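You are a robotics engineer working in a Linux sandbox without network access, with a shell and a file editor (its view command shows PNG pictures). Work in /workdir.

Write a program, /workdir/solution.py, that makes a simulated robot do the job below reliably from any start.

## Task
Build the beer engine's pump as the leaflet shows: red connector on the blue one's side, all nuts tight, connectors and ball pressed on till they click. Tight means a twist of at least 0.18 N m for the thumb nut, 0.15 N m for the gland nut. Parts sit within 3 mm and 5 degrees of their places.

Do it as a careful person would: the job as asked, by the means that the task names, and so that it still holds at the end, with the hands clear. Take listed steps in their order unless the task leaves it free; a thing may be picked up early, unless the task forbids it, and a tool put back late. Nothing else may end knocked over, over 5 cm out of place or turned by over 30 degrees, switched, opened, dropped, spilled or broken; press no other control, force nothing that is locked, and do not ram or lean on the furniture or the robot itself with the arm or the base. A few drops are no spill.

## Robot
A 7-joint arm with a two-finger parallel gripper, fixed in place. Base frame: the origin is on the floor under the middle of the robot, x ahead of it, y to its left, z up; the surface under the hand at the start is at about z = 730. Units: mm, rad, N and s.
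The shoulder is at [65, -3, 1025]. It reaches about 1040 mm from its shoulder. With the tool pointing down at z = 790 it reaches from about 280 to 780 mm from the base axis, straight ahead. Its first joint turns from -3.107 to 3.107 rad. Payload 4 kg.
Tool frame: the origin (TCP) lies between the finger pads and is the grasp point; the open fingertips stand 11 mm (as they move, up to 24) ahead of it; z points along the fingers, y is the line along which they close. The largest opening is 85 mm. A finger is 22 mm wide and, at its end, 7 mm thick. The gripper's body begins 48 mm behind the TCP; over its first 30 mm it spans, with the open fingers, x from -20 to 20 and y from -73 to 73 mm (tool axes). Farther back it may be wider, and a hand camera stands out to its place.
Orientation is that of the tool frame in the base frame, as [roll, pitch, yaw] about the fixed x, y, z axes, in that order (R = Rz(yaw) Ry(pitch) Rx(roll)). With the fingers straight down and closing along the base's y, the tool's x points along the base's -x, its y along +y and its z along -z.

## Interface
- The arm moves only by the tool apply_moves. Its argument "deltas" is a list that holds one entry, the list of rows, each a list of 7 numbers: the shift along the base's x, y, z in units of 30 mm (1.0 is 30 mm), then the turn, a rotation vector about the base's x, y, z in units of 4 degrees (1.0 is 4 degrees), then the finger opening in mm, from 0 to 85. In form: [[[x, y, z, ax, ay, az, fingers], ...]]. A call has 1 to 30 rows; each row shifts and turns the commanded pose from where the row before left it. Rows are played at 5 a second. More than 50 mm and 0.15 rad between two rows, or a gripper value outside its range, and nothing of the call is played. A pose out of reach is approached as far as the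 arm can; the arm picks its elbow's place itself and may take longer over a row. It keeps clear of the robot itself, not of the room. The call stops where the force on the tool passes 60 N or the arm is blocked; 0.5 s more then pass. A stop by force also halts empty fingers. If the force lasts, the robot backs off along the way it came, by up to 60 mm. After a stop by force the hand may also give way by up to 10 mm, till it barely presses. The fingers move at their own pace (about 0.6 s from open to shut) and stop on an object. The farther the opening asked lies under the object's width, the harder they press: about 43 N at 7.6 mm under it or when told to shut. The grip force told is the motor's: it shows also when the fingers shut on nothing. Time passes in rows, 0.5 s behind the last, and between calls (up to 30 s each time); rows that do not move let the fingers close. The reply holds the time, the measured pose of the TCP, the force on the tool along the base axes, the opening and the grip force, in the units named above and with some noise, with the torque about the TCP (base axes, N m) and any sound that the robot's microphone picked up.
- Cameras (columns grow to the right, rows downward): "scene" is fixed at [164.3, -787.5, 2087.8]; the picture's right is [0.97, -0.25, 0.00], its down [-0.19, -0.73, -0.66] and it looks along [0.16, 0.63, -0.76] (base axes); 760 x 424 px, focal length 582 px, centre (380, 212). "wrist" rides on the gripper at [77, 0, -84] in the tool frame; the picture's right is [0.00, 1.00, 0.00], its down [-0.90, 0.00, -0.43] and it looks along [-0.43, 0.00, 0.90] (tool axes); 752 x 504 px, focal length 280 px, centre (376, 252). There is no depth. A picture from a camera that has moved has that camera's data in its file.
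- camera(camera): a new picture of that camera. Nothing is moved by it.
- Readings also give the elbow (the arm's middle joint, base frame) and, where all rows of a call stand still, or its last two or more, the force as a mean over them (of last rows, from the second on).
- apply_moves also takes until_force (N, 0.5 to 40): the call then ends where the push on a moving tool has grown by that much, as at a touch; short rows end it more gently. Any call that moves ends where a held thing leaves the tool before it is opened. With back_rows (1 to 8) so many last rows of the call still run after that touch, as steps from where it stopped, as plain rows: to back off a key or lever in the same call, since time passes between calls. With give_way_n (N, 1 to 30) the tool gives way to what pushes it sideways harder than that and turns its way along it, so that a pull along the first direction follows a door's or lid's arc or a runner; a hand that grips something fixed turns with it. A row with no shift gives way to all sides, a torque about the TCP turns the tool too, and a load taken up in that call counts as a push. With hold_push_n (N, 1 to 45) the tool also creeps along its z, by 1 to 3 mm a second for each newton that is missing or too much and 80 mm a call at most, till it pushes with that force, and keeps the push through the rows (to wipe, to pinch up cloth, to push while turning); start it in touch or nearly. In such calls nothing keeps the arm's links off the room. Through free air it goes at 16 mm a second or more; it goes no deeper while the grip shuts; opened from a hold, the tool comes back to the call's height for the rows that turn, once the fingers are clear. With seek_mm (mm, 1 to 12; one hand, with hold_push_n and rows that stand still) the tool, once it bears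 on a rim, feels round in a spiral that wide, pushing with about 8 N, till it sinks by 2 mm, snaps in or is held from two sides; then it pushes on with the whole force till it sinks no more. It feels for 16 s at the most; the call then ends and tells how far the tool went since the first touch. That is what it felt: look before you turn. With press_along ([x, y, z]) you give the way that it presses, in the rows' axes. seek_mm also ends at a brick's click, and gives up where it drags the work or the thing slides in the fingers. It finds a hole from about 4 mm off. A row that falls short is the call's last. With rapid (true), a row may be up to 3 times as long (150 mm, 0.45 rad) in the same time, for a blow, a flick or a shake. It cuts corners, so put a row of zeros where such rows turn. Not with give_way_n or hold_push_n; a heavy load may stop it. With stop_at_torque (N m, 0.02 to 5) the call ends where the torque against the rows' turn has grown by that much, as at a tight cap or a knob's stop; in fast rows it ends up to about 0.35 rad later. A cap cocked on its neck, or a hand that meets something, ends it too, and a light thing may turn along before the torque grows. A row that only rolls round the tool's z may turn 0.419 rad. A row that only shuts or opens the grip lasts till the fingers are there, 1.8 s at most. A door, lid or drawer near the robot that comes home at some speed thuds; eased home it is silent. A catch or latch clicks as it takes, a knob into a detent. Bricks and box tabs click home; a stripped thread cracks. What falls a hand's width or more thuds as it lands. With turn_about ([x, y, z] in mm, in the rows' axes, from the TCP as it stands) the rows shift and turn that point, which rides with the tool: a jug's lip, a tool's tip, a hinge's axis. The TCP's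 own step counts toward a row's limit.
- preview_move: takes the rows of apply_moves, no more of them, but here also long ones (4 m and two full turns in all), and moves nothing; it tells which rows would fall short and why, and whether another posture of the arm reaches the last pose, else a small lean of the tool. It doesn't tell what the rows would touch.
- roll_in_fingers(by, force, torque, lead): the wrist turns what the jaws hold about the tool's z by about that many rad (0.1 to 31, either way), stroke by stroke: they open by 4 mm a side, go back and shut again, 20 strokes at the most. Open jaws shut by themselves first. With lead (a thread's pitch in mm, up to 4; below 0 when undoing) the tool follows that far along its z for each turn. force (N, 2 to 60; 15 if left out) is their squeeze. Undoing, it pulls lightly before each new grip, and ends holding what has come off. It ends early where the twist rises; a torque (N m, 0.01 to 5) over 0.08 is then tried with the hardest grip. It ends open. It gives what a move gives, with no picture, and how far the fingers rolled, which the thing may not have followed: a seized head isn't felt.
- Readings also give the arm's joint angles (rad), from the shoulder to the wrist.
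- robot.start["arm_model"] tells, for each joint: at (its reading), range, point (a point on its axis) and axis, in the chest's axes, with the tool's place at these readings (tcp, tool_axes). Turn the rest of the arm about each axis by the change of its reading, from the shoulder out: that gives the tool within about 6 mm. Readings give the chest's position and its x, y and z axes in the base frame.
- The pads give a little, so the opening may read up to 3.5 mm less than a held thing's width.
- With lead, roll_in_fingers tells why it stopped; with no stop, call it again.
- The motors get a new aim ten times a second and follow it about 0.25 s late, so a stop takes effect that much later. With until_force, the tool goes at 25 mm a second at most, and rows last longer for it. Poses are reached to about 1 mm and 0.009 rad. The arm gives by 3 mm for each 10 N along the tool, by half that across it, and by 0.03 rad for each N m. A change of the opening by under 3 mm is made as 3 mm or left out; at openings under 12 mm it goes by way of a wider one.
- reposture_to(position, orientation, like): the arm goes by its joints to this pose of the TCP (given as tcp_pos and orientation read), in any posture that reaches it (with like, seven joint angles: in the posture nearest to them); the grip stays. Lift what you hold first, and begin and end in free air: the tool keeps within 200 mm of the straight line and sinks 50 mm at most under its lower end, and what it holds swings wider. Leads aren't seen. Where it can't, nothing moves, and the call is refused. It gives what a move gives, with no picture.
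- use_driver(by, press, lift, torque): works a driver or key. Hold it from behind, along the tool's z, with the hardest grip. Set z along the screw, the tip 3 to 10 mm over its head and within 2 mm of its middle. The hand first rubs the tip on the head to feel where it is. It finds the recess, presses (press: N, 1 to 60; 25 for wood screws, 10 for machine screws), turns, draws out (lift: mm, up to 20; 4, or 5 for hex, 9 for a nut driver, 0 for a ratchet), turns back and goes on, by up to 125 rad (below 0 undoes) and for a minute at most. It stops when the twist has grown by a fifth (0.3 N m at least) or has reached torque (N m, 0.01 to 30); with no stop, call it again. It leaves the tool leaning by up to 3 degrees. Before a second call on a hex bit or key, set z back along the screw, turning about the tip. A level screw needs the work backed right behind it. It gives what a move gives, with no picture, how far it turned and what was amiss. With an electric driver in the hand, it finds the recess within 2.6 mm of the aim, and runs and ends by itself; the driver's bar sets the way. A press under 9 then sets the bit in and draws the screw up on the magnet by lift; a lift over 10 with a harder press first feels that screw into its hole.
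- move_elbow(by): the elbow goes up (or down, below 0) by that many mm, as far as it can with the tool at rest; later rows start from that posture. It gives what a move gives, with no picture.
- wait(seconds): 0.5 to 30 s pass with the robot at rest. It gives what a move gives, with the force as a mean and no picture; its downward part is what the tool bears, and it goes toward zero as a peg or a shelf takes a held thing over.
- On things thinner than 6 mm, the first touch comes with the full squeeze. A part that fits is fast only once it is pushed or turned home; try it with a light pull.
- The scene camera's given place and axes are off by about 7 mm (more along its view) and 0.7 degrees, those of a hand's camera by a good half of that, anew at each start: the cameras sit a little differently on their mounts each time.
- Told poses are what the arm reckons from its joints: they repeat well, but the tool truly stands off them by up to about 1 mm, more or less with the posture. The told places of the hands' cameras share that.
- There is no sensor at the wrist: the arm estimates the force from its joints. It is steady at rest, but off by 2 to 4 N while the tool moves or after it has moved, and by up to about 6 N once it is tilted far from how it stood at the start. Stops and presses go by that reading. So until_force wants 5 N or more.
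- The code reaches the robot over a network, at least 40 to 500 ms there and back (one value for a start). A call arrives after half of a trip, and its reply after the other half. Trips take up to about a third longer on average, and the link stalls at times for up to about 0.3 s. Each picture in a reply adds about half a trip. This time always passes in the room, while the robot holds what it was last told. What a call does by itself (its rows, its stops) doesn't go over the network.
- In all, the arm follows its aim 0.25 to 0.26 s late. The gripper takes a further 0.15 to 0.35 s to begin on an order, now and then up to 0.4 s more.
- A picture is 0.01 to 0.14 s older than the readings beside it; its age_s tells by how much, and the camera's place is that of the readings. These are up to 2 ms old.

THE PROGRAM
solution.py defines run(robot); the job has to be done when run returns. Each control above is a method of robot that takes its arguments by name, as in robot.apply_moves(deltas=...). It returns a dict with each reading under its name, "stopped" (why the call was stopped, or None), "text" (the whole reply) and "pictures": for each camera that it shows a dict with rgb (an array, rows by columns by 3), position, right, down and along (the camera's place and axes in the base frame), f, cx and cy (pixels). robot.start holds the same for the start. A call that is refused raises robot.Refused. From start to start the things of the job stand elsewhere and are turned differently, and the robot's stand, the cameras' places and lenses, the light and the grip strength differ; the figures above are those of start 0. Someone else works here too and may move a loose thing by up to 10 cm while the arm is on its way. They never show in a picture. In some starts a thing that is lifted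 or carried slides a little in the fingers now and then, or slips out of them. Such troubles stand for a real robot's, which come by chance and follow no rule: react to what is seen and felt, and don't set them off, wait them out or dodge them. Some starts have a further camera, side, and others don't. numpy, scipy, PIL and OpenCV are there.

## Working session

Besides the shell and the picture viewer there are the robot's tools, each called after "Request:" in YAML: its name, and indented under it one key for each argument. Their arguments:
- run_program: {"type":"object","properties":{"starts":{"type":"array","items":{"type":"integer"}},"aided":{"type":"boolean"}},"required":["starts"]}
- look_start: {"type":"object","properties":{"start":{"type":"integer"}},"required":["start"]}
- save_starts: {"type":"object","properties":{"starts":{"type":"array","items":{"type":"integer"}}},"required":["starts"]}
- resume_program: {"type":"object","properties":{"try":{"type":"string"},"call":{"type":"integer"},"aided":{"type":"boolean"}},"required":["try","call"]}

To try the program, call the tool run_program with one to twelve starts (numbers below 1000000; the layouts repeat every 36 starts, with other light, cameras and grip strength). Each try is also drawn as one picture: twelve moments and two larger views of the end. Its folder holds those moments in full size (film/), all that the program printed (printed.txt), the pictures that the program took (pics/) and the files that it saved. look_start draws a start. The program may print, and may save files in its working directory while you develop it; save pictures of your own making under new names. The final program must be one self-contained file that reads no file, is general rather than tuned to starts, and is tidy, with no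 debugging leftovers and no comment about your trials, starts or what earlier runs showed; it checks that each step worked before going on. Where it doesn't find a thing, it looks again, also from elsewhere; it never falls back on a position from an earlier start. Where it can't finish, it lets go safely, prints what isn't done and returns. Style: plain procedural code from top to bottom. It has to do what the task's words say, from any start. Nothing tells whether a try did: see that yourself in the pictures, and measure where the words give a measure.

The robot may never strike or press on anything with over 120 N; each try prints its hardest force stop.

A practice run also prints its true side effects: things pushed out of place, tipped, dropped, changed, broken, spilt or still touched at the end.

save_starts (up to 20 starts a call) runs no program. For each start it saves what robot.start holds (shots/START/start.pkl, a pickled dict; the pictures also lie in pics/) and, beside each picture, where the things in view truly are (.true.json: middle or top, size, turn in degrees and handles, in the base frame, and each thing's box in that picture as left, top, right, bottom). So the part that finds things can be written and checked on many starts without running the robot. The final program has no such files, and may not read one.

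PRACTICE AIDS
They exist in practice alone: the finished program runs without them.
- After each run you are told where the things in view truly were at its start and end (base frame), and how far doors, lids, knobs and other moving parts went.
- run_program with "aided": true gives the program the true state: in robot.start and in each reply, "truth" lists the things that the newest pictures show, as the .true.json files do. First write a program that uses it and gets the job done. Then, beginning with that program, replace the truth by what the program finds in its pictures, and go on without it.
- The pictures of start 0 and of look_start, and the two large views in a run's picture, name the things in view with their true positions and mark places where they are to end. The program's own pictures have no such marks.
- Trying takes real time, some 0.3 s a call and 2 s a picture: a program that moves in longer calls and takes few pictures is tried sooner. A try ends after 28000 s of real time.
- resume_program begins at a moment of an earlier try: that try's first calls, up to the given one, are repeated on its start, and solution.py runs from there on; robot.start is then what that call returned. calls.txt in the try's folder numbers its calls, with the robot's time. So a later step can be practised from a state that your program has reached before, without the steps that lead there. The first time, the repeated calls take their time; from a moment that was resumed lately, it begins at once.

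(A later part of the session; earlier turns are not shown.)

```bash
cd /workdir; cat src/b_shapes.py src/c_vision.py
```

```text
# ---------------------------------------------------------------- the shapes of the parts
# A shape is a list of pieces in the part's own frame: z along its axis, 0 at its bottom.

def rod(radius, low, high, x=0.0, y=0.0):
    return ("rod", radius, low, high, x, y)


def slab(x0, x1, y0, y1, low, high):
    return ("slab", x0, x1, y0, y1, low, high)


def rim(radius, height, x=0.0, y=0.0, facing=1):
    """A circle on a face that looks up (or down), such as the mouth of a hole."""
    return ("rim", radius, height, x, y, facing)


def globe(radius, height):
    return ("globe", radius, height)


STUDS = [(40, 40), (-40, 40), (-40, -40), (40, -40)]
INLET, OUTLET = (0, -76.5), (0, -39.5)
NIPPLE = rod(4.6, 20.2, 30.5, *OUTLET)
CONNECTOR = [rod(9.3, 0, 29.5), rod(6.4, 29.5, 39.6), rim(5.5, 0, facing=-1)]
SHAPES = {
    "base": [slab(-74.1, 74.1, -94.3, 59, 0, 6.6), slab(-51.7, 51.7, -51.7, 51.7, 6.6, 24.6),
             slab(-15.6, 15.6, -92, -51.7, 6.6, 24.6), rod(4.6, 24.6, 36, *INLET), rod(20.2, 24.6, 38.4), rim(9.1, 38.4)]
            + [rod(5.7, 24.6, 132.1, *s) for s in STUDS] + [rod(2.5, 132.1, 154.8, *s) for s in STUDS],
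    "foot valve": [rod(7.9, 1.5, 25.5)],
    "bottom seal": [rod(28.9, 0, 7.2), rim(22.2, 7.2)],
    "barrel": [("glass", 25.0, 0, 94.8, 0, 0), rim(22, 94.8)],
    "piston": [rod(21.4, 0, 20.6), rod(5, 20.6, 146.3), rod(3.5, 146.3, 157.5)],
    "flap valve": [rod(17.4, 0, 1.5), rod(10.8, 1.5, 10.6), rim(5.7, 10.6)],
    "top seal": [rod(29.5, 0, 8.9), rim(22.9, 8.9)],
    "top block": [slab(-52.1, 52.1, -52.1, 52.1, 7.7, 20.2), rod(11.9, 20.2, 33.9), rim(5.6, 33.9), NIPPLE]
                 + [rim(3.7, 20.2, *s) for s in STUDS],
    "thumb nut": [rod(12.5, 5, 14.8), rim(3.3, 14.8)],
    "gland seal": [rod(9.8, 0, 8.4), rim(5.5, 8.4)],
    "gland nut": [rod(16.7, 0, 20.2), rim(5.6, 20.2)],
    "ball": [rod(7.4, 0, 13.6), globe(10.4, 22.5)],
    "blue connector": CONNECTOR,
    "red connector": CONNECTOR,
}

# Colours against the bench top, as logarithms: red over green, blue over green and brightness,
# then how much each of the three varies.
WHITE = (0.09, 0, 0.6, 0.06, 0.09, 0.22)
COLOURS = {
    "bench": (0, 0, 0, 0.04, 0.045, 0.4), "carton": (0.45, -0.33, 0, 0.13, 0.13, 0.5),
    "paper": (0.11, -0.02, 0.45, 0.05, 0.07, 0.3), "base": WHITE, "piston": WHITE, "top block": WHITE,
    "foot valve": (0.22, -1.1, 0.1, 0.12, 0.3, 0.5), "bottom seal": (0.09, 0.01, -0.7, 0.06, 0.06, 0.3),
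    "barrel": (-0.07, 0.01, -0.2, 0.03, 0.04, 0.25), "flap valve": (-0.56, 0.22, 0, 0.2, 0.1, 0.5),
    "top seal": (-0.46, -0.42, -0.15, 0.16, 0.14, 0.5), "thumb nut": (0.26, -0.52, -0.1, 0.12, 0.26, 1.0),
    "gland seal": (0.58, -0.5, -0.1, 0.14, 0.2, 0.5), "gland nut": (0.09, 0.04, -0.55, 0.04, 0.05, 0.45),
    "ball": (0.1, -0.01, -0.15, 0.04, 0.05, 0.5), "blue connector": (-0.18, 0.68, -0.15, 0.17, 0.22, 0.5),
    "red connector": (1.0, -0.05, -0.25, 0.3, 0.14, 0.5),
}
# The ring on which a part shows its colour: inner and outer radius, height.
FACES = {
    "base": (12, 48, 24), "foot valve": (0, 6, 22), "bottom seal": (24, 27, 7), "barrel": (0, 20, 10),
    "piston": (7, 19, 20), "flap valve": (7, 15, 6), "top seal": (24.5, 28, 9), "top block": (15, 48, 20),
    "thumb nut": (5, 11, 14), "gland seal": (6.5, 9, 8), "gland nut": (7, 15, 20), "ball": (0, 7, 20),
    "blue connector": (0, 7, 16), "red connector": (0, 7, 16),
}
# How a part lies on its side: the tilt of its axis, and the height of its middle, and the middle's place on the axis.
LYING = {"ball": (1.45, 9.6, 16.5), "blue connector": (np.pi / 2, 9.3, 16), "red connector": (np.pi / 2, 9.3, 16)}
# How a standing part is taken: the fingertips' height over its bottom, the opening before, the opening asked,
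# the width that the jaws then read, and the opening that lets it go on the pump.
GRIPS = {
    "base": (28, 58, 0, 41, 58), "foot valve": (18, 32, 0, 16, 25), "bottom seal": (3, 14, 32, 32, 20),
    "barrel": (65, 70, 0, 50.5, 63), "piston": (122, 34, 0, 10, 27), "flap valve": (4.5, 36, 16, 17, 29),
    "top seal": (5.6, 14, 32, 32, 16), "top block": (24, 44, 0, 24, 37), "thumb nut": (7.5, 44, 0, 25.5, 37),
    "gland seal": (2, 36, 15, 16, 29), "gland nut": (9, 52, 0, 34.5, 45), "ball": (15, 38, 0, 20.5, 31),
    "blue connector": (18, 38, 0, 18.5, 31), "red connector": (18, 38, 0, 18.5, 31),
}
# The big rubber rings stay round on fingers that are spread inside them.
RINGS = ("bottom seal", "top seal")

# ---------------------------------------------------------------- pictures

def aim_camera(view, trim):
    """Sets a view's camera: the place that was told, trimmed by a shift and a turn."""
    view["eye"] = view["told eye"] + view["told axes"] @ trim[:3]
    view["axes"] = view["told axes"] @ turn(trim[3:] / 300)
    return view


def make_view(picture, p, R, opening):
    rgb = picture["rgb"].astype(np.float32)
    light = np.log(cv2.GaussianBlur(rgb, (0, 0), 0.8) + 15)
    gx, gy = cv2.Sobel(light, -1, 1, 0, scale=1 / 8), cv2.Sobel(light, -1, 0, 1, scale=1 / 8)
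    grain = np.dstack([(gx * gx - gy * gy).sum(2), (2 * gx * gy).sum(2)])
    power = np.linalg.norm(grain, axis=2)
    floor = 8 * np.median(power[:280]) + 1e-4
    u, _, vt = np.linalg.svd(np.c_[picture["right"], picture["down"], picture["along"]])
    view = {"light": light, "rgb": cv2.GaussianBlur(rgb, (0, 0), 0.6), "grain": grain / (power + floor)[..., None],
            "floor": np.sqrt(floor), "told eye": np.array(picture["position"], float), "told axes": u @ vt,
            "f": picture["f"], "centre": np.array([picture["cx"] - 0.5, picture["cy"] - 0.5]),
            "clear": np.zeros(rgb.shape[:2], np.float32)}
    aim_camera(view, arm["trim"])
    view["clear"][6:-6, 6:-6] = 1
    t, h = finger_reach(opening), opening / 2
    for x, y0, y1, z0, z1 in ((12.5, h - 1, h + 9, t - 38, t + 1.5), (12.5, h + 2, h + 17, t - 40, t - 4),
                              (22, h + 1, h + 30, t - 55, t - 33), (22, 5, h + 42, -80, t - 46), (22, 0, 45, -80, -46)):
        for side in (1, -1):
            corners = np.array([[a, side * b, c] for a in (x, -x) for b in (y0, y1) for c in (z0, z1)])
            cv2.fillConvexPoly(view["clear"], cv2.convexHull(project(view, corners @ R.T + p).astype(np.int32)), 0)
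    return view


def look():
    picture = arm["robot"].camera(camera="wrist")["pictures"]["wrist"]
    return make_view(picture, arm["p"], arm["R"], arm["width"])


def project(view, points):
    local = (points - view["eye"]) @ view["axes"]
    return view["centre"] + view["f"] * local[..., :2] / np.maximum(local[..., 2:], 0.01)


def read(image, pixels):
    """The image's values at these pixels."""
    flat = np.clip(pixels.reshape(-1, 2), -9999, 9999).astype(np.float32)
    padded = np.pad(flat, ((0, -len(flat) % 1024 or 1024), (0, 0))).reshape(-1, 1024, 2)
    values = cv2.remap(image, padded, None, cv2.INTER_LINEAR, borderMode=cv2.BORDER_REPLICATE)
    return values.reshape(-1, *image.shape[2:])[:len(flat)].reshape(*pixels.shape[:-1], *image.shape[2:])


def hidden(points, eye, shape, slack=0.25):
    """Which points a shape hides from the eye, all in its frame. Glass hides only other things (slack below 0)."""
    ray = eye - points
    ray[abs(ray) < 1e-6] = 1e-6
    out = np.zeros(len(points), bool)
    for what, *size in shape:
        if what == "slab":
            a, b = (np.array(size[0::2]) + slack - points) / ray, (np.array(size[1::2]) - slack - points) / ray
            enter, leave = np.minimum(a, b).max(1), np.maximum(a, b).min(1)
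        elif what == "glass" and slack < 0:
            mouth = points[:, :2] + ray[:, :2] * ((size[2] - points[:, 2]) / ray[:, 2])[:, None]
            through = (np.linalg.norm(mouth, axis=1) < size[0] - 4) & (np.linalg.norm(points[:, :2], axis=1) < size[0] - 3)
            out |= hidden(points, eye, [("rod", *size)], 0.25) & ~through
            continue
        elif what in ("rod", "globe"):
            n, middle = (2, size[3:]) if what == "rod" else (3, (0, 0, size[1]))
            offset, d = points[:, :n] - middle, ray[:, :n]
            nearest = -(offset * d).sum(1) / (d * d).sum(1)
            spare = (size[0] - slack) ** 2 - ((offset + nearest[:, None] * d) ** 2).sum(1)
            half = np.sqrt(np.maximum(spare, 0) / (d * d).sum(1))
            enter, leave = nearest - half, nearest + half
            if what == "rod":
                a, b = (size[1] + slack - points[:, 2]) / ray[:, 2], (size[2] - slack - points[:, 2]) / ray[:, 2]
                enter, leave = np.maximum(enter, np.minimum(a, b)), np.minimum(leave, np.maximum(a, b))
        else:
            continue
        out |= np.maximum(enter, 0) < np.minimum(leave, 1)
    return out


def in_sight(view, points, screens=()):
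    """Which points lie in the picture, not under the fingers' outline and not behind the screens (placed shapes)."""
    keep = read(view["clear"], project(view, points)) > 0.5
    for shape, p, R in screens:
        keep &= ~hidden((points - p) @ R, (view["eye"] - p) @ R, shape, -1.0)
    return keep


def outline(shape, eye, gap):
    """Points about gap apart on the edges of a shape that the eye can see, and the edges' directions."""
    points, along = [], []

    def circle(middle, radius, axes=np.eye(3)):
        a = np.linspace(0, 2 * np.pi, max(8, int(2 * np.pi * radius / gap)), endpoint=False)
        points.append(middle + radius * np.c_[np.cos(a), np.sin(a), 0 * a] @ axes)
        along.append(np.c_[-np.sin(a), np.cos(a), 0 * a] @ axes)

    def line(a, b):
        n = int(np.linalg.norm(b - a) / gap)
        points.append(a + (b - a) * (np.arange(n)[:, None] + 0.5) / max(n, 1))
        along.append(np.tile((b - a) / np.linalg.norm(b - a), (n, 1)))

    for what, *size in shape:
        if what == "slab":
            corners = np.array([[x, y, z] for x in size[0:2] for y in size[2:4] for z in size[4:6]], float)
            for i in range(8):
                for bit in (1, 2, 4):
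                    if not i & bit:
                        line(corners[i], corners[i | bit])
        elif what == "rim":
            if (eye[2] - size[1]) * size[4] > 0.2 * np.linalg.norm(eye - [*size[2:4], size[1]]):
                circle(np.array([*size[2:4], size[1]]), size[0])
        elif what == "globe":
            middle = np.array([0, 0, size[1]])
            share = (size[0] / np.linalg.norm(eye - middle)) ** 2
            circle(middle + (eye - middle) * share, size[0] * np.sqrt(1 - share), np.linalg.svd([eye - middle])[2][[1, 2, 0]])
        else:
            radius, low, high, x, y = size
            circle(np.array([x, y, low]), radius)
            circle(np.array([x, y, high]), radius)
            away = np.hypot(eye[0] - x, eye[1] - y)
            for side in (1, -1) if away > radius + 0.1 * abs(eye[2] - high) else ():
                edge = [x, y, 0] + radius * heading(np.arctan2(eye[1] - y, eye[0] - x) + side * np.arccos(radius / away))
                line(edge + UP * low, edge + UP * high)
    points, along = np.vstack(points), np.vstack(along)
    ray = (eye - points) / np.linalg.norm(eye - points, axis=1, keepdims=True)
    keep = ~hidden(points, eye, shape) & (abs((ray * along).sum(1)) < 0.97)
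    return points[keep], along[keep]


def edges_in(view, shape, p, R, screens=(), gap=2.5):
    """The edge points of a placed shape that show in a view, and the edges' directions."""
    points, along = outline(shape, (view["eye"] - p) @ R, gap * np.linalg.norm(view["eye"] - p) / view["f"])
    keep = in_sight(view, points @ R.T + p, screens)
    return points[keep], along[keep]


def across(view, points, along):
    """The pixels of edge points, and the unit vectors across the edges there."""
    pixels = project(view, points)
    step = project(view, points + 0.1 * along) - pixels
    return pixels, step[..., ::-1] * [1, -1] / (np.linalg.norm(step, axis=-1, keepdims=True) + 1e-9)


def nearest_edges(view, pixels, normals, reach):
    """How far along each normal the picture's likeliest edge lies, and how plain it is (0 to 1)."""
    steps = np.arange(-2 * reach - 1.5, 2 * reach + 1.6, 0.5)
    lines = pixels[:, None] + steps[:, None] * normals[:, None]
    sideways = (normals[:, ::-1] * [1, -1])[:, None]
    colour = sum(read(view["rgb"], lines + s * sideways) for s in (-1.2, 0, 1.2)) / 3
    slope = np.linalg.norm(colour[:, 2:] - colour[:, :-2], axis=2)
    plain = slope / (colour[:, 1:-1].mean(2) + 15) / view["floor"]
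    peak = (slope[:, 1:-1] >= slope[:, 2:]) & (slope[:, 1:-1] > slope[:, :-2])
    worth = peak * plain[:, 1:-1] / (plain[:, 1:-1] + 2) * np.exp(-0.5 * (steps[2:-2] / reach) ** 2)
    i, best = np.arange(len(pixels)), worth.argmax(1) + 1
    before, top, after = slope[i, best - 1], slope[i, best], slope[i, best + 1]
    offset = steps[best + 1] + 0.25 * np.clip((after - before) / (2 * top - before - after + 1e-6), -1, 1)
    return offset, peak.any(1) * plain[i, best] ** 2 / (plain[i, best] ** 2 + 1)


def fit(shape, p, R, views, slack, screens=(), reaches=(4, 2, 1.2, 1), trim=False):
    """Moves a shape till its edges lie on those of the pictures.

    slack tells how far it may be off: along x, y, z (mm) and about them (rad); 0 holds it.
    With trim, the camera's mount is corrected as well.
    Gives the pose, and the share of the shape's edges that the pictures bear out."""
    slack = np.r_[slack, [8] * 3, [4] * 3] if trim else np.array(slack, float)
    free = np.flatnonzero(slack)
    x, share = np.zeros(len(free)), 0.0

    def placed(x):
        change = np.zeros(len(slack))
        change[free] = x * slack[free]
        for view in views if trim else ():
            aim_camera(view, arm["trim"] + change[6:])
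        return p + change[:3], turn(change[3:6]) @ R, change[6:]

    def misses(x):
        q, Q, _ = placed(x)
        return np.concatenate([((project(view, points @ Q.T + q) - found) * normals).sum(1)
                               for view, points, normals, found, _ in matches])

    for reach in reaches:
        q, Q, _ = placed(x)
        matches = []
        for view in views:
            points, along = edges_in(view, shape, q, Q, screens)
            if len(points) > 5:
                pixels, normals = across(view, points @ Q.T + q, along @ Q.T)
                offset, plain = nearest_edges(view, pixels, normals, reach)
                matches.append((view, points, normals, pixels + offset[:, None] * normals, plain))
        if not matches:
            return p, R, 0.0
        plain = np.concatenate([match[4] for match in matches])
        for _ in range(3):
            miss = misses(x)
            slopes = np.array([(misses(x + 1e-3 * e) - miss) / 1e-3 for e in np.eye(len(x))]).reshape(len(x), len(miss))
            weight = plain / (1 + (miss / (0.6 * reach)) ** 2) / (0.6 + reach) ** 2
            x = x - np.linalg.solve((slopes * weight) @ slopes.T + np.eye(len(x)), (slopes * weight) @ miss + x)
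        share = float(np.mean(plain * np.exp(-0.5 * (misses(x) / 0.9) ** 2)))
    q, Q, change = placed(x)
    if trim:
        arm["trim"] = arm["trim"] + change
    return q, Q, share
```

```bash
cd /workdir; cat src/d_search.py
```

```text
# ---------------------------------------------------------------- finding things

def kind_of(name):
    return name.rstrip(" 1234")


def tint(light):
    return np.stack([light[..., 0] - light[..., 1], light[..., 2] - light[..., 1], light.mean(-1)], -1)


def likeness(tints, kind):
    colour = np.array(COLOURS[kind], np.float32)
    alike = np.exp(-0.5 * (((tints - room["tint"] - colour[:3]) / colour[3:]) ** 2).sum(-1))
    glaring = kind in ("paper", "base", "piston", "top block", "thumb nut")
    return np.maximum(alike, np.float32(0.7 * glaring) * (tints[..., 2] > np.log(240)))


def cells(middle, span, size, height):
    steps = np.arange(-span, span + 1, size)
    return np.stack(np.meshgrid(middle[0] + steps, middle[1] + steps, [TABLE + height]), -1)[:, :, 0].astype(np.float32)


def tints_at(views, points):
    """The colour that the views show at these points, near views counting most; far off where none shows it."""
    total, weights = np.zeros(points.shape, np.float32), np.full(points.shape[:-1], 1e-9, np.float32)
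    for view in views:
        pixels = project(view, points)
        weight = read(view["clear"], pixels) * (300 / np.linalg.norm(points - view["eye"], axis=-1)) ** 5
        total += read(view["light"], pixels) * weight[..., None]
        weights += weight
    return tint(total / weights[..., None])


def best_views(views, p, count):
    """The views that show a point best."""
    seen = [view for view in views if in_sight(view, p + np.array([[8, 0, 0], [-8, 0, 0], [0, 8, 0], [0, -8, 0]])).all()]
    return sorted(seen, key=lambda view: np.linalg.norm(view["eye"] - p))[:count]


def agreement(views, shape, p, R, shifts, screens=()):
    """For each shift of a placed shape, how well the grain of the pictures runs along its edges."""
    total, count = np.zeros(len(shifts)), 1e-9
    for view in views:
        points, along = edges_in(view, shape, p, R, screens, 4.0)
        if len(points):
            placed = points @ R.T + p
            n = across(view, placed, along @ R.T)[1]
            grain = read(view["grain"], project(view, placed + shifts[:, None]))
            total += grain[..., 0] @ (n[:, 0] ** 2 - n[:, 1] ** 2) + grain[..., 1] @ (2 * n[:, 0] * n[:, 1])
            count += len(points)
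    return total / count


def paint(views, kind, p, R, screens=()):
    """How well the pictures show a part's colour at this pose."""
    inner, outer, height = FACES[kind]
    points = np.array([r * heading(a) + UP * height for a in np.arange(0, 6.28, 0.3) for r in np.linspace(inner, outer, 3)])
    points = points @ R.T + p
    shares = []
    for view in views:
        seen = points[in_sight(view, points, screens)]
        if len(seen) > 8:
            shares.append(likeness(tint(read(view["light"], project(view, seen))), kind).mean())
    return np.mean(shares) if shares else 0.0


def resting(kind, spot, yaw, lying):
    """The pose of a part that stands or lies on the table at a spot."""
    spot = np.array([spot[0], spot[1], TABLE])
    if not lying:
        return spot, about_z(yaw)
    tilt, height, middle = LYING[kind]
    R = about_z(yaw) @ turn([0, tilt, 0])
    return spot + UP * height - R[:, 2] * middle, R


def refit(kind, p, R, views, shaded=False):
    """Fits a part on the table anew. Gives its pose and how sure that is; in the hand's shade its colour counts less."""
    turns = 0.1 if kind in ("base", "top block") or R[2, 2] < 0.7 else 0
    p, R, share = fit(SHAPES[kind], p, R, views, [4, 4, 0, 0, 0, turns])
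    if kind == "top block":
        R = max((R @ about_z(quarter * np.pi / 2) for quarter in range(4)),
                key=lambda Q: agreement(views, [NIPPLE], p, Q, np.zeros((1, 3)))[0])
    return p, R, share * np.clip(0.1 + 2.5 * paint(views, kind, p, R), 0.78 * shaded, 1.0)


def sure_enough(kind, sure):
    return sure > {"barrel": 0.33, "ball": 0.5}.get(kind, 0.42)


def search(name, views, middle, span, layers=None):
    """Where the views show this part within span of middle. Gives its pose and how sure that is."""
    kind = kind_of(name)
    inner, outer, height = FACES[kind]
    height = 10 if height < 15 or kind in LYING else 20
    layers = {} if layers is None else layers
    if height not in layers:
        layers[height] = tints_at(views, cells(middle, span, 2.5, height))
    grid = cells(middle, span, 2.5, 0)
    big = kind in ("base", "top block")
    out = np.linalg.norm(cells([0, 0], 125 if big else 50, 2.5, 0)[..., :2], axis=2)
    face, around = (out >= inner - 1) & (out <= outer + 1), abs(out - (2.3 * outer if big else outer + 16)) < 4
    score = cv2.filter2D(likeness(layers[height], kind), -1, face / face.sum() - around / around.sum())
    score *= np.sqrt(np.maximum(cv2.filter2D(likeness(layers[height], "bench"), -1, around / around.sum()), 0))
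    score *= cv2.fillConvexPoly(np.zeros(score.shape, np.uint8), ((room["outline"] - grid[0, 0, :2]) / 2.5).astype(np.int32), 1)
    shifts = cells([0, 0], 18 if big else 10, 3 if big else 2, -TABLE).reshape(-1, 3)
    taken, found = obstacles(name), [(None, None, 0.0)]
    while len(found) < 7 and score.max() > 0.02 and found[-1][2] < 0.66:
        row, col = np.unravel_index(score.argmax(), score.shape)
        cv2.circle(score, (int(col), int(row)), int(max(outer, 16) / 2.5), 0.0, -1)
        spot = grid[row, col].astype(float)
        if gap_to(spot[None], taken) < 3:
            continue
        near = best_views(views, spot + UP * height, 4)
        poses = [resting(kind, spot, yaw, False) for yaw in (np.arange(0, 6.28, 0.12) if big else [0])]
        poses += [resting(kind, spot, yaw, True) for yaw in np.arange(0, 6.28, 0.26) if kind in LYING]
        scores = np.array([agreement(near[:3], SHAPES[kind], p, R, shifts) for p, R in poses])
        fits = [refit(kind, poses[i][0] + shifts[scores[i].argmax()], poses[i][1], near)
                for i in np.argsort(-scores.max(1))[:5]]
        found.append(max(fits, key=lambda one: one[2]))
    return max(found, key=lambda one: one[2])


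def learn_bench(views):
    """The bench top's colour is the commonest one in front of the robot."""
    points = np.array([polar(a, r, TABLE) for a in np.arange(-0.1, 1.0, 0.03) for r in range(380, 680, 15)])
    tints = tints_at(views, points)
    alike = (abs(tints[:, None] - tints) < [0.02, 0.02, 0.2]).all(2)
    room["tint"] = np.median(tints[alike[alike.sum(1).argmax()]], 0)


def map_room(views):
    """Finds the bench's outline, and the leaflet and the carton on it."""
    grid = cells([600, 200], 800, 5, 0)
    tints = tints_at(views, grid)
    bench = cv2.morphologyEx((likeness(tints, "bench") > 0.3).astype(np.uint8), cv2.MORPH_OPEN, np.ones((3, 3)))
    _, labels = cv2.connectedComponents(bench)
    ahead = labels[(bench > 0) & (np.linalg.norm(grid[..., :2] - [450, 200], axis=2) < 250)]
    bench = labels == np.bincount(ahead).argmax()
    hull = cv2.convexHull(cv2.findNonZero(bench.astype(np.uint8)))
    inside = cv2.fillConvexPoly(np.zeros(bench.shape, np.uint8), hull, 1)
    room["outline"] = np.ascontiguousarray(grid[hull[:, 0, 1], hull[:, 0, 0], :2])
    paper = likeness(tints, "paper").astype(np.float32)
    offsets = cells([0, 0], 260, 5, 0)
    best = (0.0,)
    for yaw in np.arange(-0.6, 1.6, 0.02):
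        deep, side = offsets @ heading(yaw), abs(offsets @ heading(yaw + np.pi / 2))
        sheet = (deep > 0) & (deep < 30) & (side < 210)
        front = (deep > -22) & (deep < -4) & (side < 210) | (deep > -22) & (deep < 8) & (side > 222) & (side < 255)
        score = (cv2.filter2D(paper * inside, -1, sheet / sheet.sum())
                 * cv2.filter2D(bench.astype(np.float32), -1, front / front.sum()))
        if score.max() > best[0]:
            best = (score.max(), grid.reshape(-1, 3)[score.argmax()], yaw)
    room["columns"] = []
    if best[0] > 0.35:
        _, foot, yaw = best
        room["columns"] = [column(foot + heading(yaw) * (deep + 100), 2 * deep + 30, 0, (103, 222), yaw)
                           for deep in range(0, 135, 15)]
    brown = cv2.morphologyEx((likeness(tints, "carton") > 0.3).astype(np.uint8), cv2.MORPH_OPEN, np.ones((9, 9)))
    count, labels = cv2.connectedComponents(brown)
    for label in range(1, count):
        if (cv2.erode(inside, np.ones((5, 5))) * (labels == label)).sum() > 30:
            middle, size, degrees = cv2.minAreaRect(np.ascontiguousarray(grid[labels == label][:, :2]))
            room["columns"].append(column(middle, 105, 8, np.array(size) / 2, np.radians(degrees)))
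```

```bash
cd /workdir; cat src/e_handling.py
```

```text
# ---------------------------------------------------------------- what stands where

def on_pump(x, y, height):
    return pump["p"] + pump["R"] @ [x, y, height]


def pump_parts(but=None):
    """The base and the fitted parts, each as kind, place and axes."""
    places = {"base": (0, 0, 0), **pump["fitted"]} if "p" in pump else {}
    return [(kind_of(name), on_pump(*place), pump["R"]) for name, place in places.items() if name != but]


def columns_of(kind, p, R):
    columns = []
    for what, *size in SHAPES[kind]:
        if what == "slab":
            top = p + R @ [np.mean(size[0:2]), np.mean(size[2:4]), size[5] + 1.5]
            half = (size[1] - size[0]) / 2, (size[3] - size[2]) / 2
            columns.append(column(top, top[2] - TABLE, 0.5, half, np.arctan2(R[1, 0], R[0, 0])))
        elif what == "globe":
            middle = p + R[:, 2] * size[1]
            columns.append(column(middle, middle[2] - TABLE + size[0], size[0]))
        elif what != "rim":
            radius, low, high, x, y = size
            a, b = p + R @ [x, y, low], p + R @ [x, y, high]
            if R[2, 2] > 0.7:
                columns.append(column(b, b[2] - TABLE + 2, radius + 0.3))
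            else:
                columns.append(column((a + b) / 2, max(a[2], b[2]) - TABLE + radius, 0, ((high - low) / 2, radius),
                                      np.arctan2(R[1, 2], R[0, 2])))
    return columns


def obstacles(but=None):
    parts = pump_parts(but) + [(kind_of(name), *pose) for name, pose in things.items() if name not in (but, arm["held"], "base")]
    return room["columns"] + [one for part in parts for one in columns_of(*part)]


def tallest_loose():
    """The top of the tallest loose part: it may have been put somewhere else meanwhile."""
    return max([TABLE + 30] + [one[2] for name, pose in things.items() if name != arm["held"]
                               for one in columns_of(kind_of(name), *pose)])


def held_pose():
    t, Q = arm["hold"]
    return arm["p"] + arm["R"] @ t, arm["R"] @ Q


def load_points():
    """Points on the held part, in the tool frame."""
    if not arm["held"]:
        return np.zeros((0, 3))
    t, Q = arm["hold"]
    shape = SHAPES[kind_of(arm["held"])]
    return np.vstack([outline(shape, eye, 8)[0] for eye in (Q[2] * 500 + 1, -Q[2] * 500 + 1)]) @ Q.T + t


# ---------------------------------------------------------------- looking about

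def viewpoint(target, distance, yaw, lean=0.0, back=0.23):
    """The pose from which the camera sees the target, back rad off the fingers' direction."""
    R = hand_axes(yaw, lean)
    return target - R @ [77 - distance * np.sin(back), 0, distance * np.cos(back) - 84], R


def look_from(poses, grip=None):
    """A view from each of these poses that can be taken up, raised where something stands in the way."""
    views = []
    for p, R in poses:
        skin, columns = np.vstack([hand_points(85 if grip is None else grip), load_points()]) @ R.T, obstacles()
        p = next((q for q in (drawn_in(p, R, p[2] + up) for up in range(0, 300, 10))
                  if gap_to(skin + q, columns) > 20 and reachable(q, R)), None)
        if p is not None:
            try:
                travel(p, R, grip)
            except Trouble:
                if arm["held"] or np.linalg.norm(arm["force"]) > 25:
                    raise
            views.append(look())
    return views


def sweep():
    """Views of the whole bench from fairly near."""
    poses = []
    for r, lean, angles in ((660, 0.35, np.arange(1.6, -0.9, -0.3)), (430, 0.25, np.arange(-0.8, 1.6, 0.4))):
        poses += [(polar(a, r, TABLE + 240), hand_axes(a, lean)) for a in angles
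                  if cv2.pointPolygonTest(room["outline"], tuple(polar(a, r + 40, 0)[:2]), False) > 0]
    return look_from(poses, 85)


def find(name):
    """Looks for a part round about its last place, then all over the bench."""
    views = []
    for span in (160, 700) if name in things else (700,):
        spot = things[name][0] if span < 700 else np.array([520.0, 200, TABLE])
        a, lean = bearing(spot), np.clip((distance_out(spot) - 550) / 500, 0, 0.6)
        views += sweep() if span == 700 else look_from(
            [viewpoint(spot, 330, a + swing, lean) for swing in (-0.6, 0.6)], 85)
        p, R, sure = search(name, views, spot, span)
        if sure_enough(kind_of(name), sure):
            things[name] = p, R
            return
    raise Trouble("it is not to be found")


def confirm(name, views):
    """Fits a part anew to these views. Tells whether it still is about where it was."""
    kind = kind_of(name)
    p, R, sure = refit(kind, *things[name], views, True)
    if not sure_enough(kind, sure):
        p, R, sure = search(name, views, things[name][0], 130)
        if not sure_enough(kind, sure):
            find(name)
            return False
    same = np.linalg.norm(p - things[name][0]) < 4 and np.linalg.norm(R - things[name][1]) < 0.2
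    things[name] = p, R
    return same


# ---------------------------------------------------------------- taking and setting down

ROUND = np.radians(np.arange(0, 360, 10))
FAR_LEANS = (0.0, 0.2, -0.2, 0.35, -0.35, 0.5, 0.62, 0.74, 0.85, 0.95)


def standing_hold(kind, lean):
    """Where a standing part's bottom lies in the tool frame when it is taken with this lean."""
    tip, _, _, width, _ = GRIPS[kind]
    x = -np.clip(lean / 0.3, -1, 1) * 6.6
    up = np.array([np.sin(lean), 0, -np.cos(lean)])
    return np.array([x, 0, finger_reach(width)]) - up * (tip + (11 - abs(x)) * abs(np.sin(lean)))


def standing_grasps(kind, pose, lean):
    """Ways to take a standing part: the tool's pose, the opening before, the width held."""
    for yaw in ROUND + np.arctan2(pose[1][1, 0], pose[1][0, 0]):
        R = hand_axes(yaw, lean)
        yield pose[0] - R @ standing_hold(kind, lean), R, GRIPS[kind][1], GRIPS[kind][3]


def lying_grasp(kind, pose, lean, swing):
    """A way to take a lying part, the camera turned by swing from its top end: by its sides or by its ends."""
    p, A = pose
    by_ends = abs(np.sin(swing)) > 0.7
    length = 33 if kind == "ball" else 40
    width = length if by_ends else GRIPS[kind][3]
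    point = p + A[:, 2] * (length / 2 if by_ends else 22.5 if kind == "ball" else 21)
    R = hand_axes(np.arctan2(A[1, 2], A[0, 2]) + swing, lean)
    x = -np.clip(lean / 0.6, -1, 1) * 5
    deep = (point[2] - TABLE - 1.2 - (11 - abs(x)) * abs(np.sin(lean))) / np.cos(lean)
    return point - R @ [x, 0, finger_reach(width) - deep], R, width + 18, width


def grasps(kind, pose, lean):
    if pose[1][2, 2] > 0.7:
        return list(standing_grasps(kind, pose, lean))
    return [lying_grasp(kind, pose, lean, quarter * np.pi / 2 + off) for quarter in range(4) for off in (0, 0.25, -0.25)
            if not off or quarter % 2 == 0 and lean > 0.3]


def best_pose(choices, columns, headroom, least=2.0):
    """Of these choices (place, axes, opening, ...), the clearest one within reach, or None."""
    best, most = None, -np.inf
    for choice in choices:
        p, R, opening = choice[:3]
        if reachable(p, R) and reachable(p + UP * headroom, R):
            gap, (joints, stretch) = hand_gap(p, R, opening, columns), joints_for(p, R)
            failures = sum(np.linalg.norm(p - q) < 150 and np.linalg.norm(R - Q) < 0.4 for q, Q in arm["failed poses"])
            worth = min(gap, 12) - abs(joints[4:]) @ [2, 0, 1] - max(stretch - 705, 0) / 10 - 20 * failures
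            if gap > least and worth > most:
                best, most = choice, worth
    return best


def best_grasp(name, pose, choices):
    kind = kind_of(name)
    own = [one for one in columns_of(kind, *pose) if kind in ("base", "top block")
           and one[3] > 1 and np.hypot(one[0] - pose[0][0], one[1] - pose[0][1]) > 9]
    return best_pose(choices, obstacles(name) + own, 65 if kind in ("barrel", "piston") else 40)


def any_grasp(name):
    for lean in FAR_LEANS:
        grasp = best_grasp(name, things[name], grasps(kind_of(name), things[name], lean))
        if grasp:
            return grasp
    return None


def check_hold(view):
    """Measures how the held part sits in the fingers; it may have slid or be gone."""
    name, (p, R) = arm["held"], held_pose()
    kind = kind_of(name)
    shape, spin = SHAPES[kind], 0.03 * (kind == "top block")
    firm = fit(shape, p, R, [view], [1.2, 1.2, 0, 0.002, 0.002, spin], reaches=(3, 2, 1.2, 1))
    shifts = np.array([[x, 0, z] for x in range(-10, 11) for z in range(-10, 11)]) @ arm["R"].T
    pads = arm["p"] + arm["R"][:, 2] * 18
    tipped = [(pads + T @ (p - pads), T @ R) for T in (turn(arm["R"][:, 1] * a) for a in np.arange(-0.32, 0.33, 0.08))]
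    scores = np.array([agreement([view], shape, q, Q, shifts) for q, Q in tipped])
    i, j = np.unravel_index(scores.argmax(), scores.shape)
    slid = fit(shape, tipped[i][0] + shifts[j], tipped[i][1], [view], [2, 2, 2, 0.04, 0.04, spin], reaches=(3, 2, 1.2, 1))
    p, R, share = slid if slid[2] > firm[2] + 0.15 else firm
    if share < 0.3 if kind in RINGS else arm["width"] < arm["held width"] - 4 or arm["reply"]["grip_force"] < 0.8:
        arm["held"] = None
        raise Trouble("it slipped out of the fingers")
    arm["hold"] = (p - arm["p"]) @ arm["R"], arm["R"].T @ R


def take(name, choose):
    """Looks at a part, grips it by the grasp that choose() gives, and lifts it. False where there is no grasp."""
    kind = kind_of(name)
    for _ in range(6):
        grasp = choose()
        if grasp is None:
            return False
        p, R, opening, width = grasp
        t, Q = (things[name][0] - p) @ R, R.T @ things[name][1]
        views = (look_from([(p - R[:, 2] * 125, R)], opening)
                 or look_from([viewpoint(things[name][0], 220, yaw_of(R), 0.3)], opening)
                 or look_from([viewpoint(things[name][0], 300, bearing(p), 0.4)], opening))
        if not confirm(name, views):
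            continue
        over = max(one[2] for one in columns_of(kind, *things[name])) + finger_reach(opening) + 16 - p[2]
        travel(drawn_in(things[name][0] - R @ t, R, p[2] + min(over, 60)), R)
        views.append(look())
        if not (confirm(name, views[-1:]) and confirm(name, views)):
            continue
        R = things[name][1] @ Q.T
        p = things[name][0] - R @ t
        if move(p + UP * 3, R, step=10, until_force=12):
            rise(40)
            continue
        settle(p + UP * 3, R)
        shift(-UP * 3)
        set_grip(GRIPS[kind][2])
        pause()
        if abs(arm["width"] - width) > 4 or arm["reply"]["grip_force"] < 1 and kind not in RINGS:
            set_grip(opening)
            rise(40)
            continue
        arm["held"], arm["held width"], arm["opening"] = name, arm["width"], opening
        middle = (things[name][0] - arm["p"]) @ arm["R"]
        arm["hold"] = np.array([t[0] if kind in RINGS else middle[0], t[1], middle[2]]), Q
        if kind != "base":
            shift(UP * 28, step=7)
            check_hold(look())
        return True
    raise Trouble("it could not be gripped")


def hand_for(p, R):
    """The tool's pose that gives the held part this pose."""
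    t, Q = arm["hold"]
    return p - R @ Q.T @ t, R @ Q.T


def levelled(Q):
    """Part axes, z upright, for a tool that holds the part as Q and has its camera toward the base's x."""
    A = hand_axes(0, np.arctan2(Q[0, 2], -Q[2, 2])) @ Q
    return turn(np.cross(A[:, 2], UP)) @ A


def let_go(opening, by=40):
    arm["held"] = None
    set_grip(opening)
    rise(by)


def free_spots(name, near):
    """Places on the bench with room round them, the better ones first."""
    columns = obstacles(name) + room["kept free"]
    size = max(one[3] + np.hypot(one[4], one[5]) for one in columns_of(kind_of(name), *things[name]))
    ranked = []
    for spot in (polar(a, r, TABLE) for r in range(380, 661, 20) for a in np.arange(-0.7, 1.5, 20 / r)):
        if cv2.pointPolygonTest(room["outline"], (spot[0], spot[1]), True) > size + 45:
            space = min(gap_to(spot[None], [one], 200) - 0.4 * (one[2] - TABLE) for one in columns) - size
            if space > 10:
                ranked.append((min(space, 70) - np.linalg.norm(spot - near) / 25 - abs(distance_out(spot) - 540) / 12, spot))
    return [spot for _, spot in sorted(ranked, key=lambda one: -one[0])]


def set_down(axes, suits=lambda pose: True):
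    """Sets the held part on a free spot, with one of these axes(spot), in a pose that suits."""
    name = arm["held"]
    kind, columns = kind_of(name), obstacles()
    for spot in free_spots(name, things[name][0])[:120]:
        choices = []
        for A in axes(spot):
            pose = (spot, A) if A[2, 2] > 0.7 else (spot + UP * LYING[kind][1] - A[:, 2] * LYING[kind][2], A)
            choices.append((*hand_for(*pose), arm["opening"], pose))
        choice = best_pose(choices, columns, 45, 4.0)
        if choice and suits(choice[3]):
            break
    else:
        return False
    p, R, opening, pose = choice
    travel(p + UP * 20, R)
    move(p + UP * 5, step=8, until_force=8) or shift(-UP * 6, step=1.5, until_force=6)
    things[name] = pose
    let_go(opening)
    return True


def as_held(spot):
    """The held part's axes as they were on the bench, turned every way."""
    A = things[arm["held"]][1]
    A = levelled(arm["hold"][1]) if A[2, 2] > 0.7 else A
    return [about_z(yaw) @ A for yaw in ROUND]


def take_anyhow(name):
    """Takes a part by any grasp; a neighbour that stands in the hand's way is put aside first."""
    for other in sorted(set(things) - {name}, key=lambda other: np.linalg.norm(things[other][0] - things[name][0])):
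        if take(name, lambda: any_grasp(name)):
            return
        if np.linalg.norm(things[other][0] - things[name][0]) < 220 and take(other, lambda: any_grasp(other)):
            room["kept free"].append(column(things[name][0], 0, 150))
            done = set_down(as_held)
            room["kept free"].pop()
            if not done:
                raise Trouble("there is no room to clear the way")
    if not take(name, lambda: any_grasp(name)):
        raise Trouble("the hand cannot get at it")


def move_aside(name, suits=lambda pose: True):
    """Takes a part in any way and sets it where it suits, or at least nearer to hand."""
    take_anyhow(name)
    if not (set_down(as_held, suits) or set_down(as_held)):
        raise Trouble("there is no room to set it down")


def raising_grasp(name, pose):
    """A slanting grasp from over a lying part's top end, from which it can be stood up."""
    choices = [lying_grasp(kind_of(name), pose, 0.9, np.pi), lying_grasp(kind_of(name), pose, -0.68, 0)]
    return best_grasp(name, pose, choices)


def stand_up(name):
    """Stands a lying part on its open end."""
    def top_to_robot(spot):
        A = things[name][1]
        return [about_z(bearing(spot) + np.pi + off - np.arctan2(A[1, 2], A[0, 2])) @ A for off in (0, 0.3, -0.3)]

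    for _ in range(6):
        if things[name][1][2, 2] > 0.7:
            return
        if take(name, lambda: raising_grasp(name, things[name]) if things[name][1][2, 2] < 0.7 else None):
            upright = levelled(arm["hold"][1])
            done = set_down(lambda spot: [about_z(yaw) @ upright for yaw in ROUND])
        else:
            take_anyhow(name)
            done = set_down(top_to_robot, lambda pose: raising_grasp(name, pose)) or set_down(as_held)
        if not done:
            raise Trouble("there is no room to set it down")
    raise Trouble("it could not be stood up")


def take_standing(name, lean, suits=lambda grasp: True):
    """Takes a part upright with this lean; first stands it up or brings it nearer where that is needed."""
    def grasp_at(pose):
        choices = [one for one in standing_grasps(kind_of(name), pose, lean) if suits((pose, one))]
        return best_grasp(name, pose, choices) if pose[1][2, 2] > 0.7 else None

    if name not in things:
        find(name)
    for _ in range(4):
        stand_up(name)
        if take(name, lambda: grasp_at(things[name])):
            return
        if things[name][1][2, 2] > 0.7:
            move_aside(name, grasp_at)
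    raise Trouble("no grasp for it was found")
```

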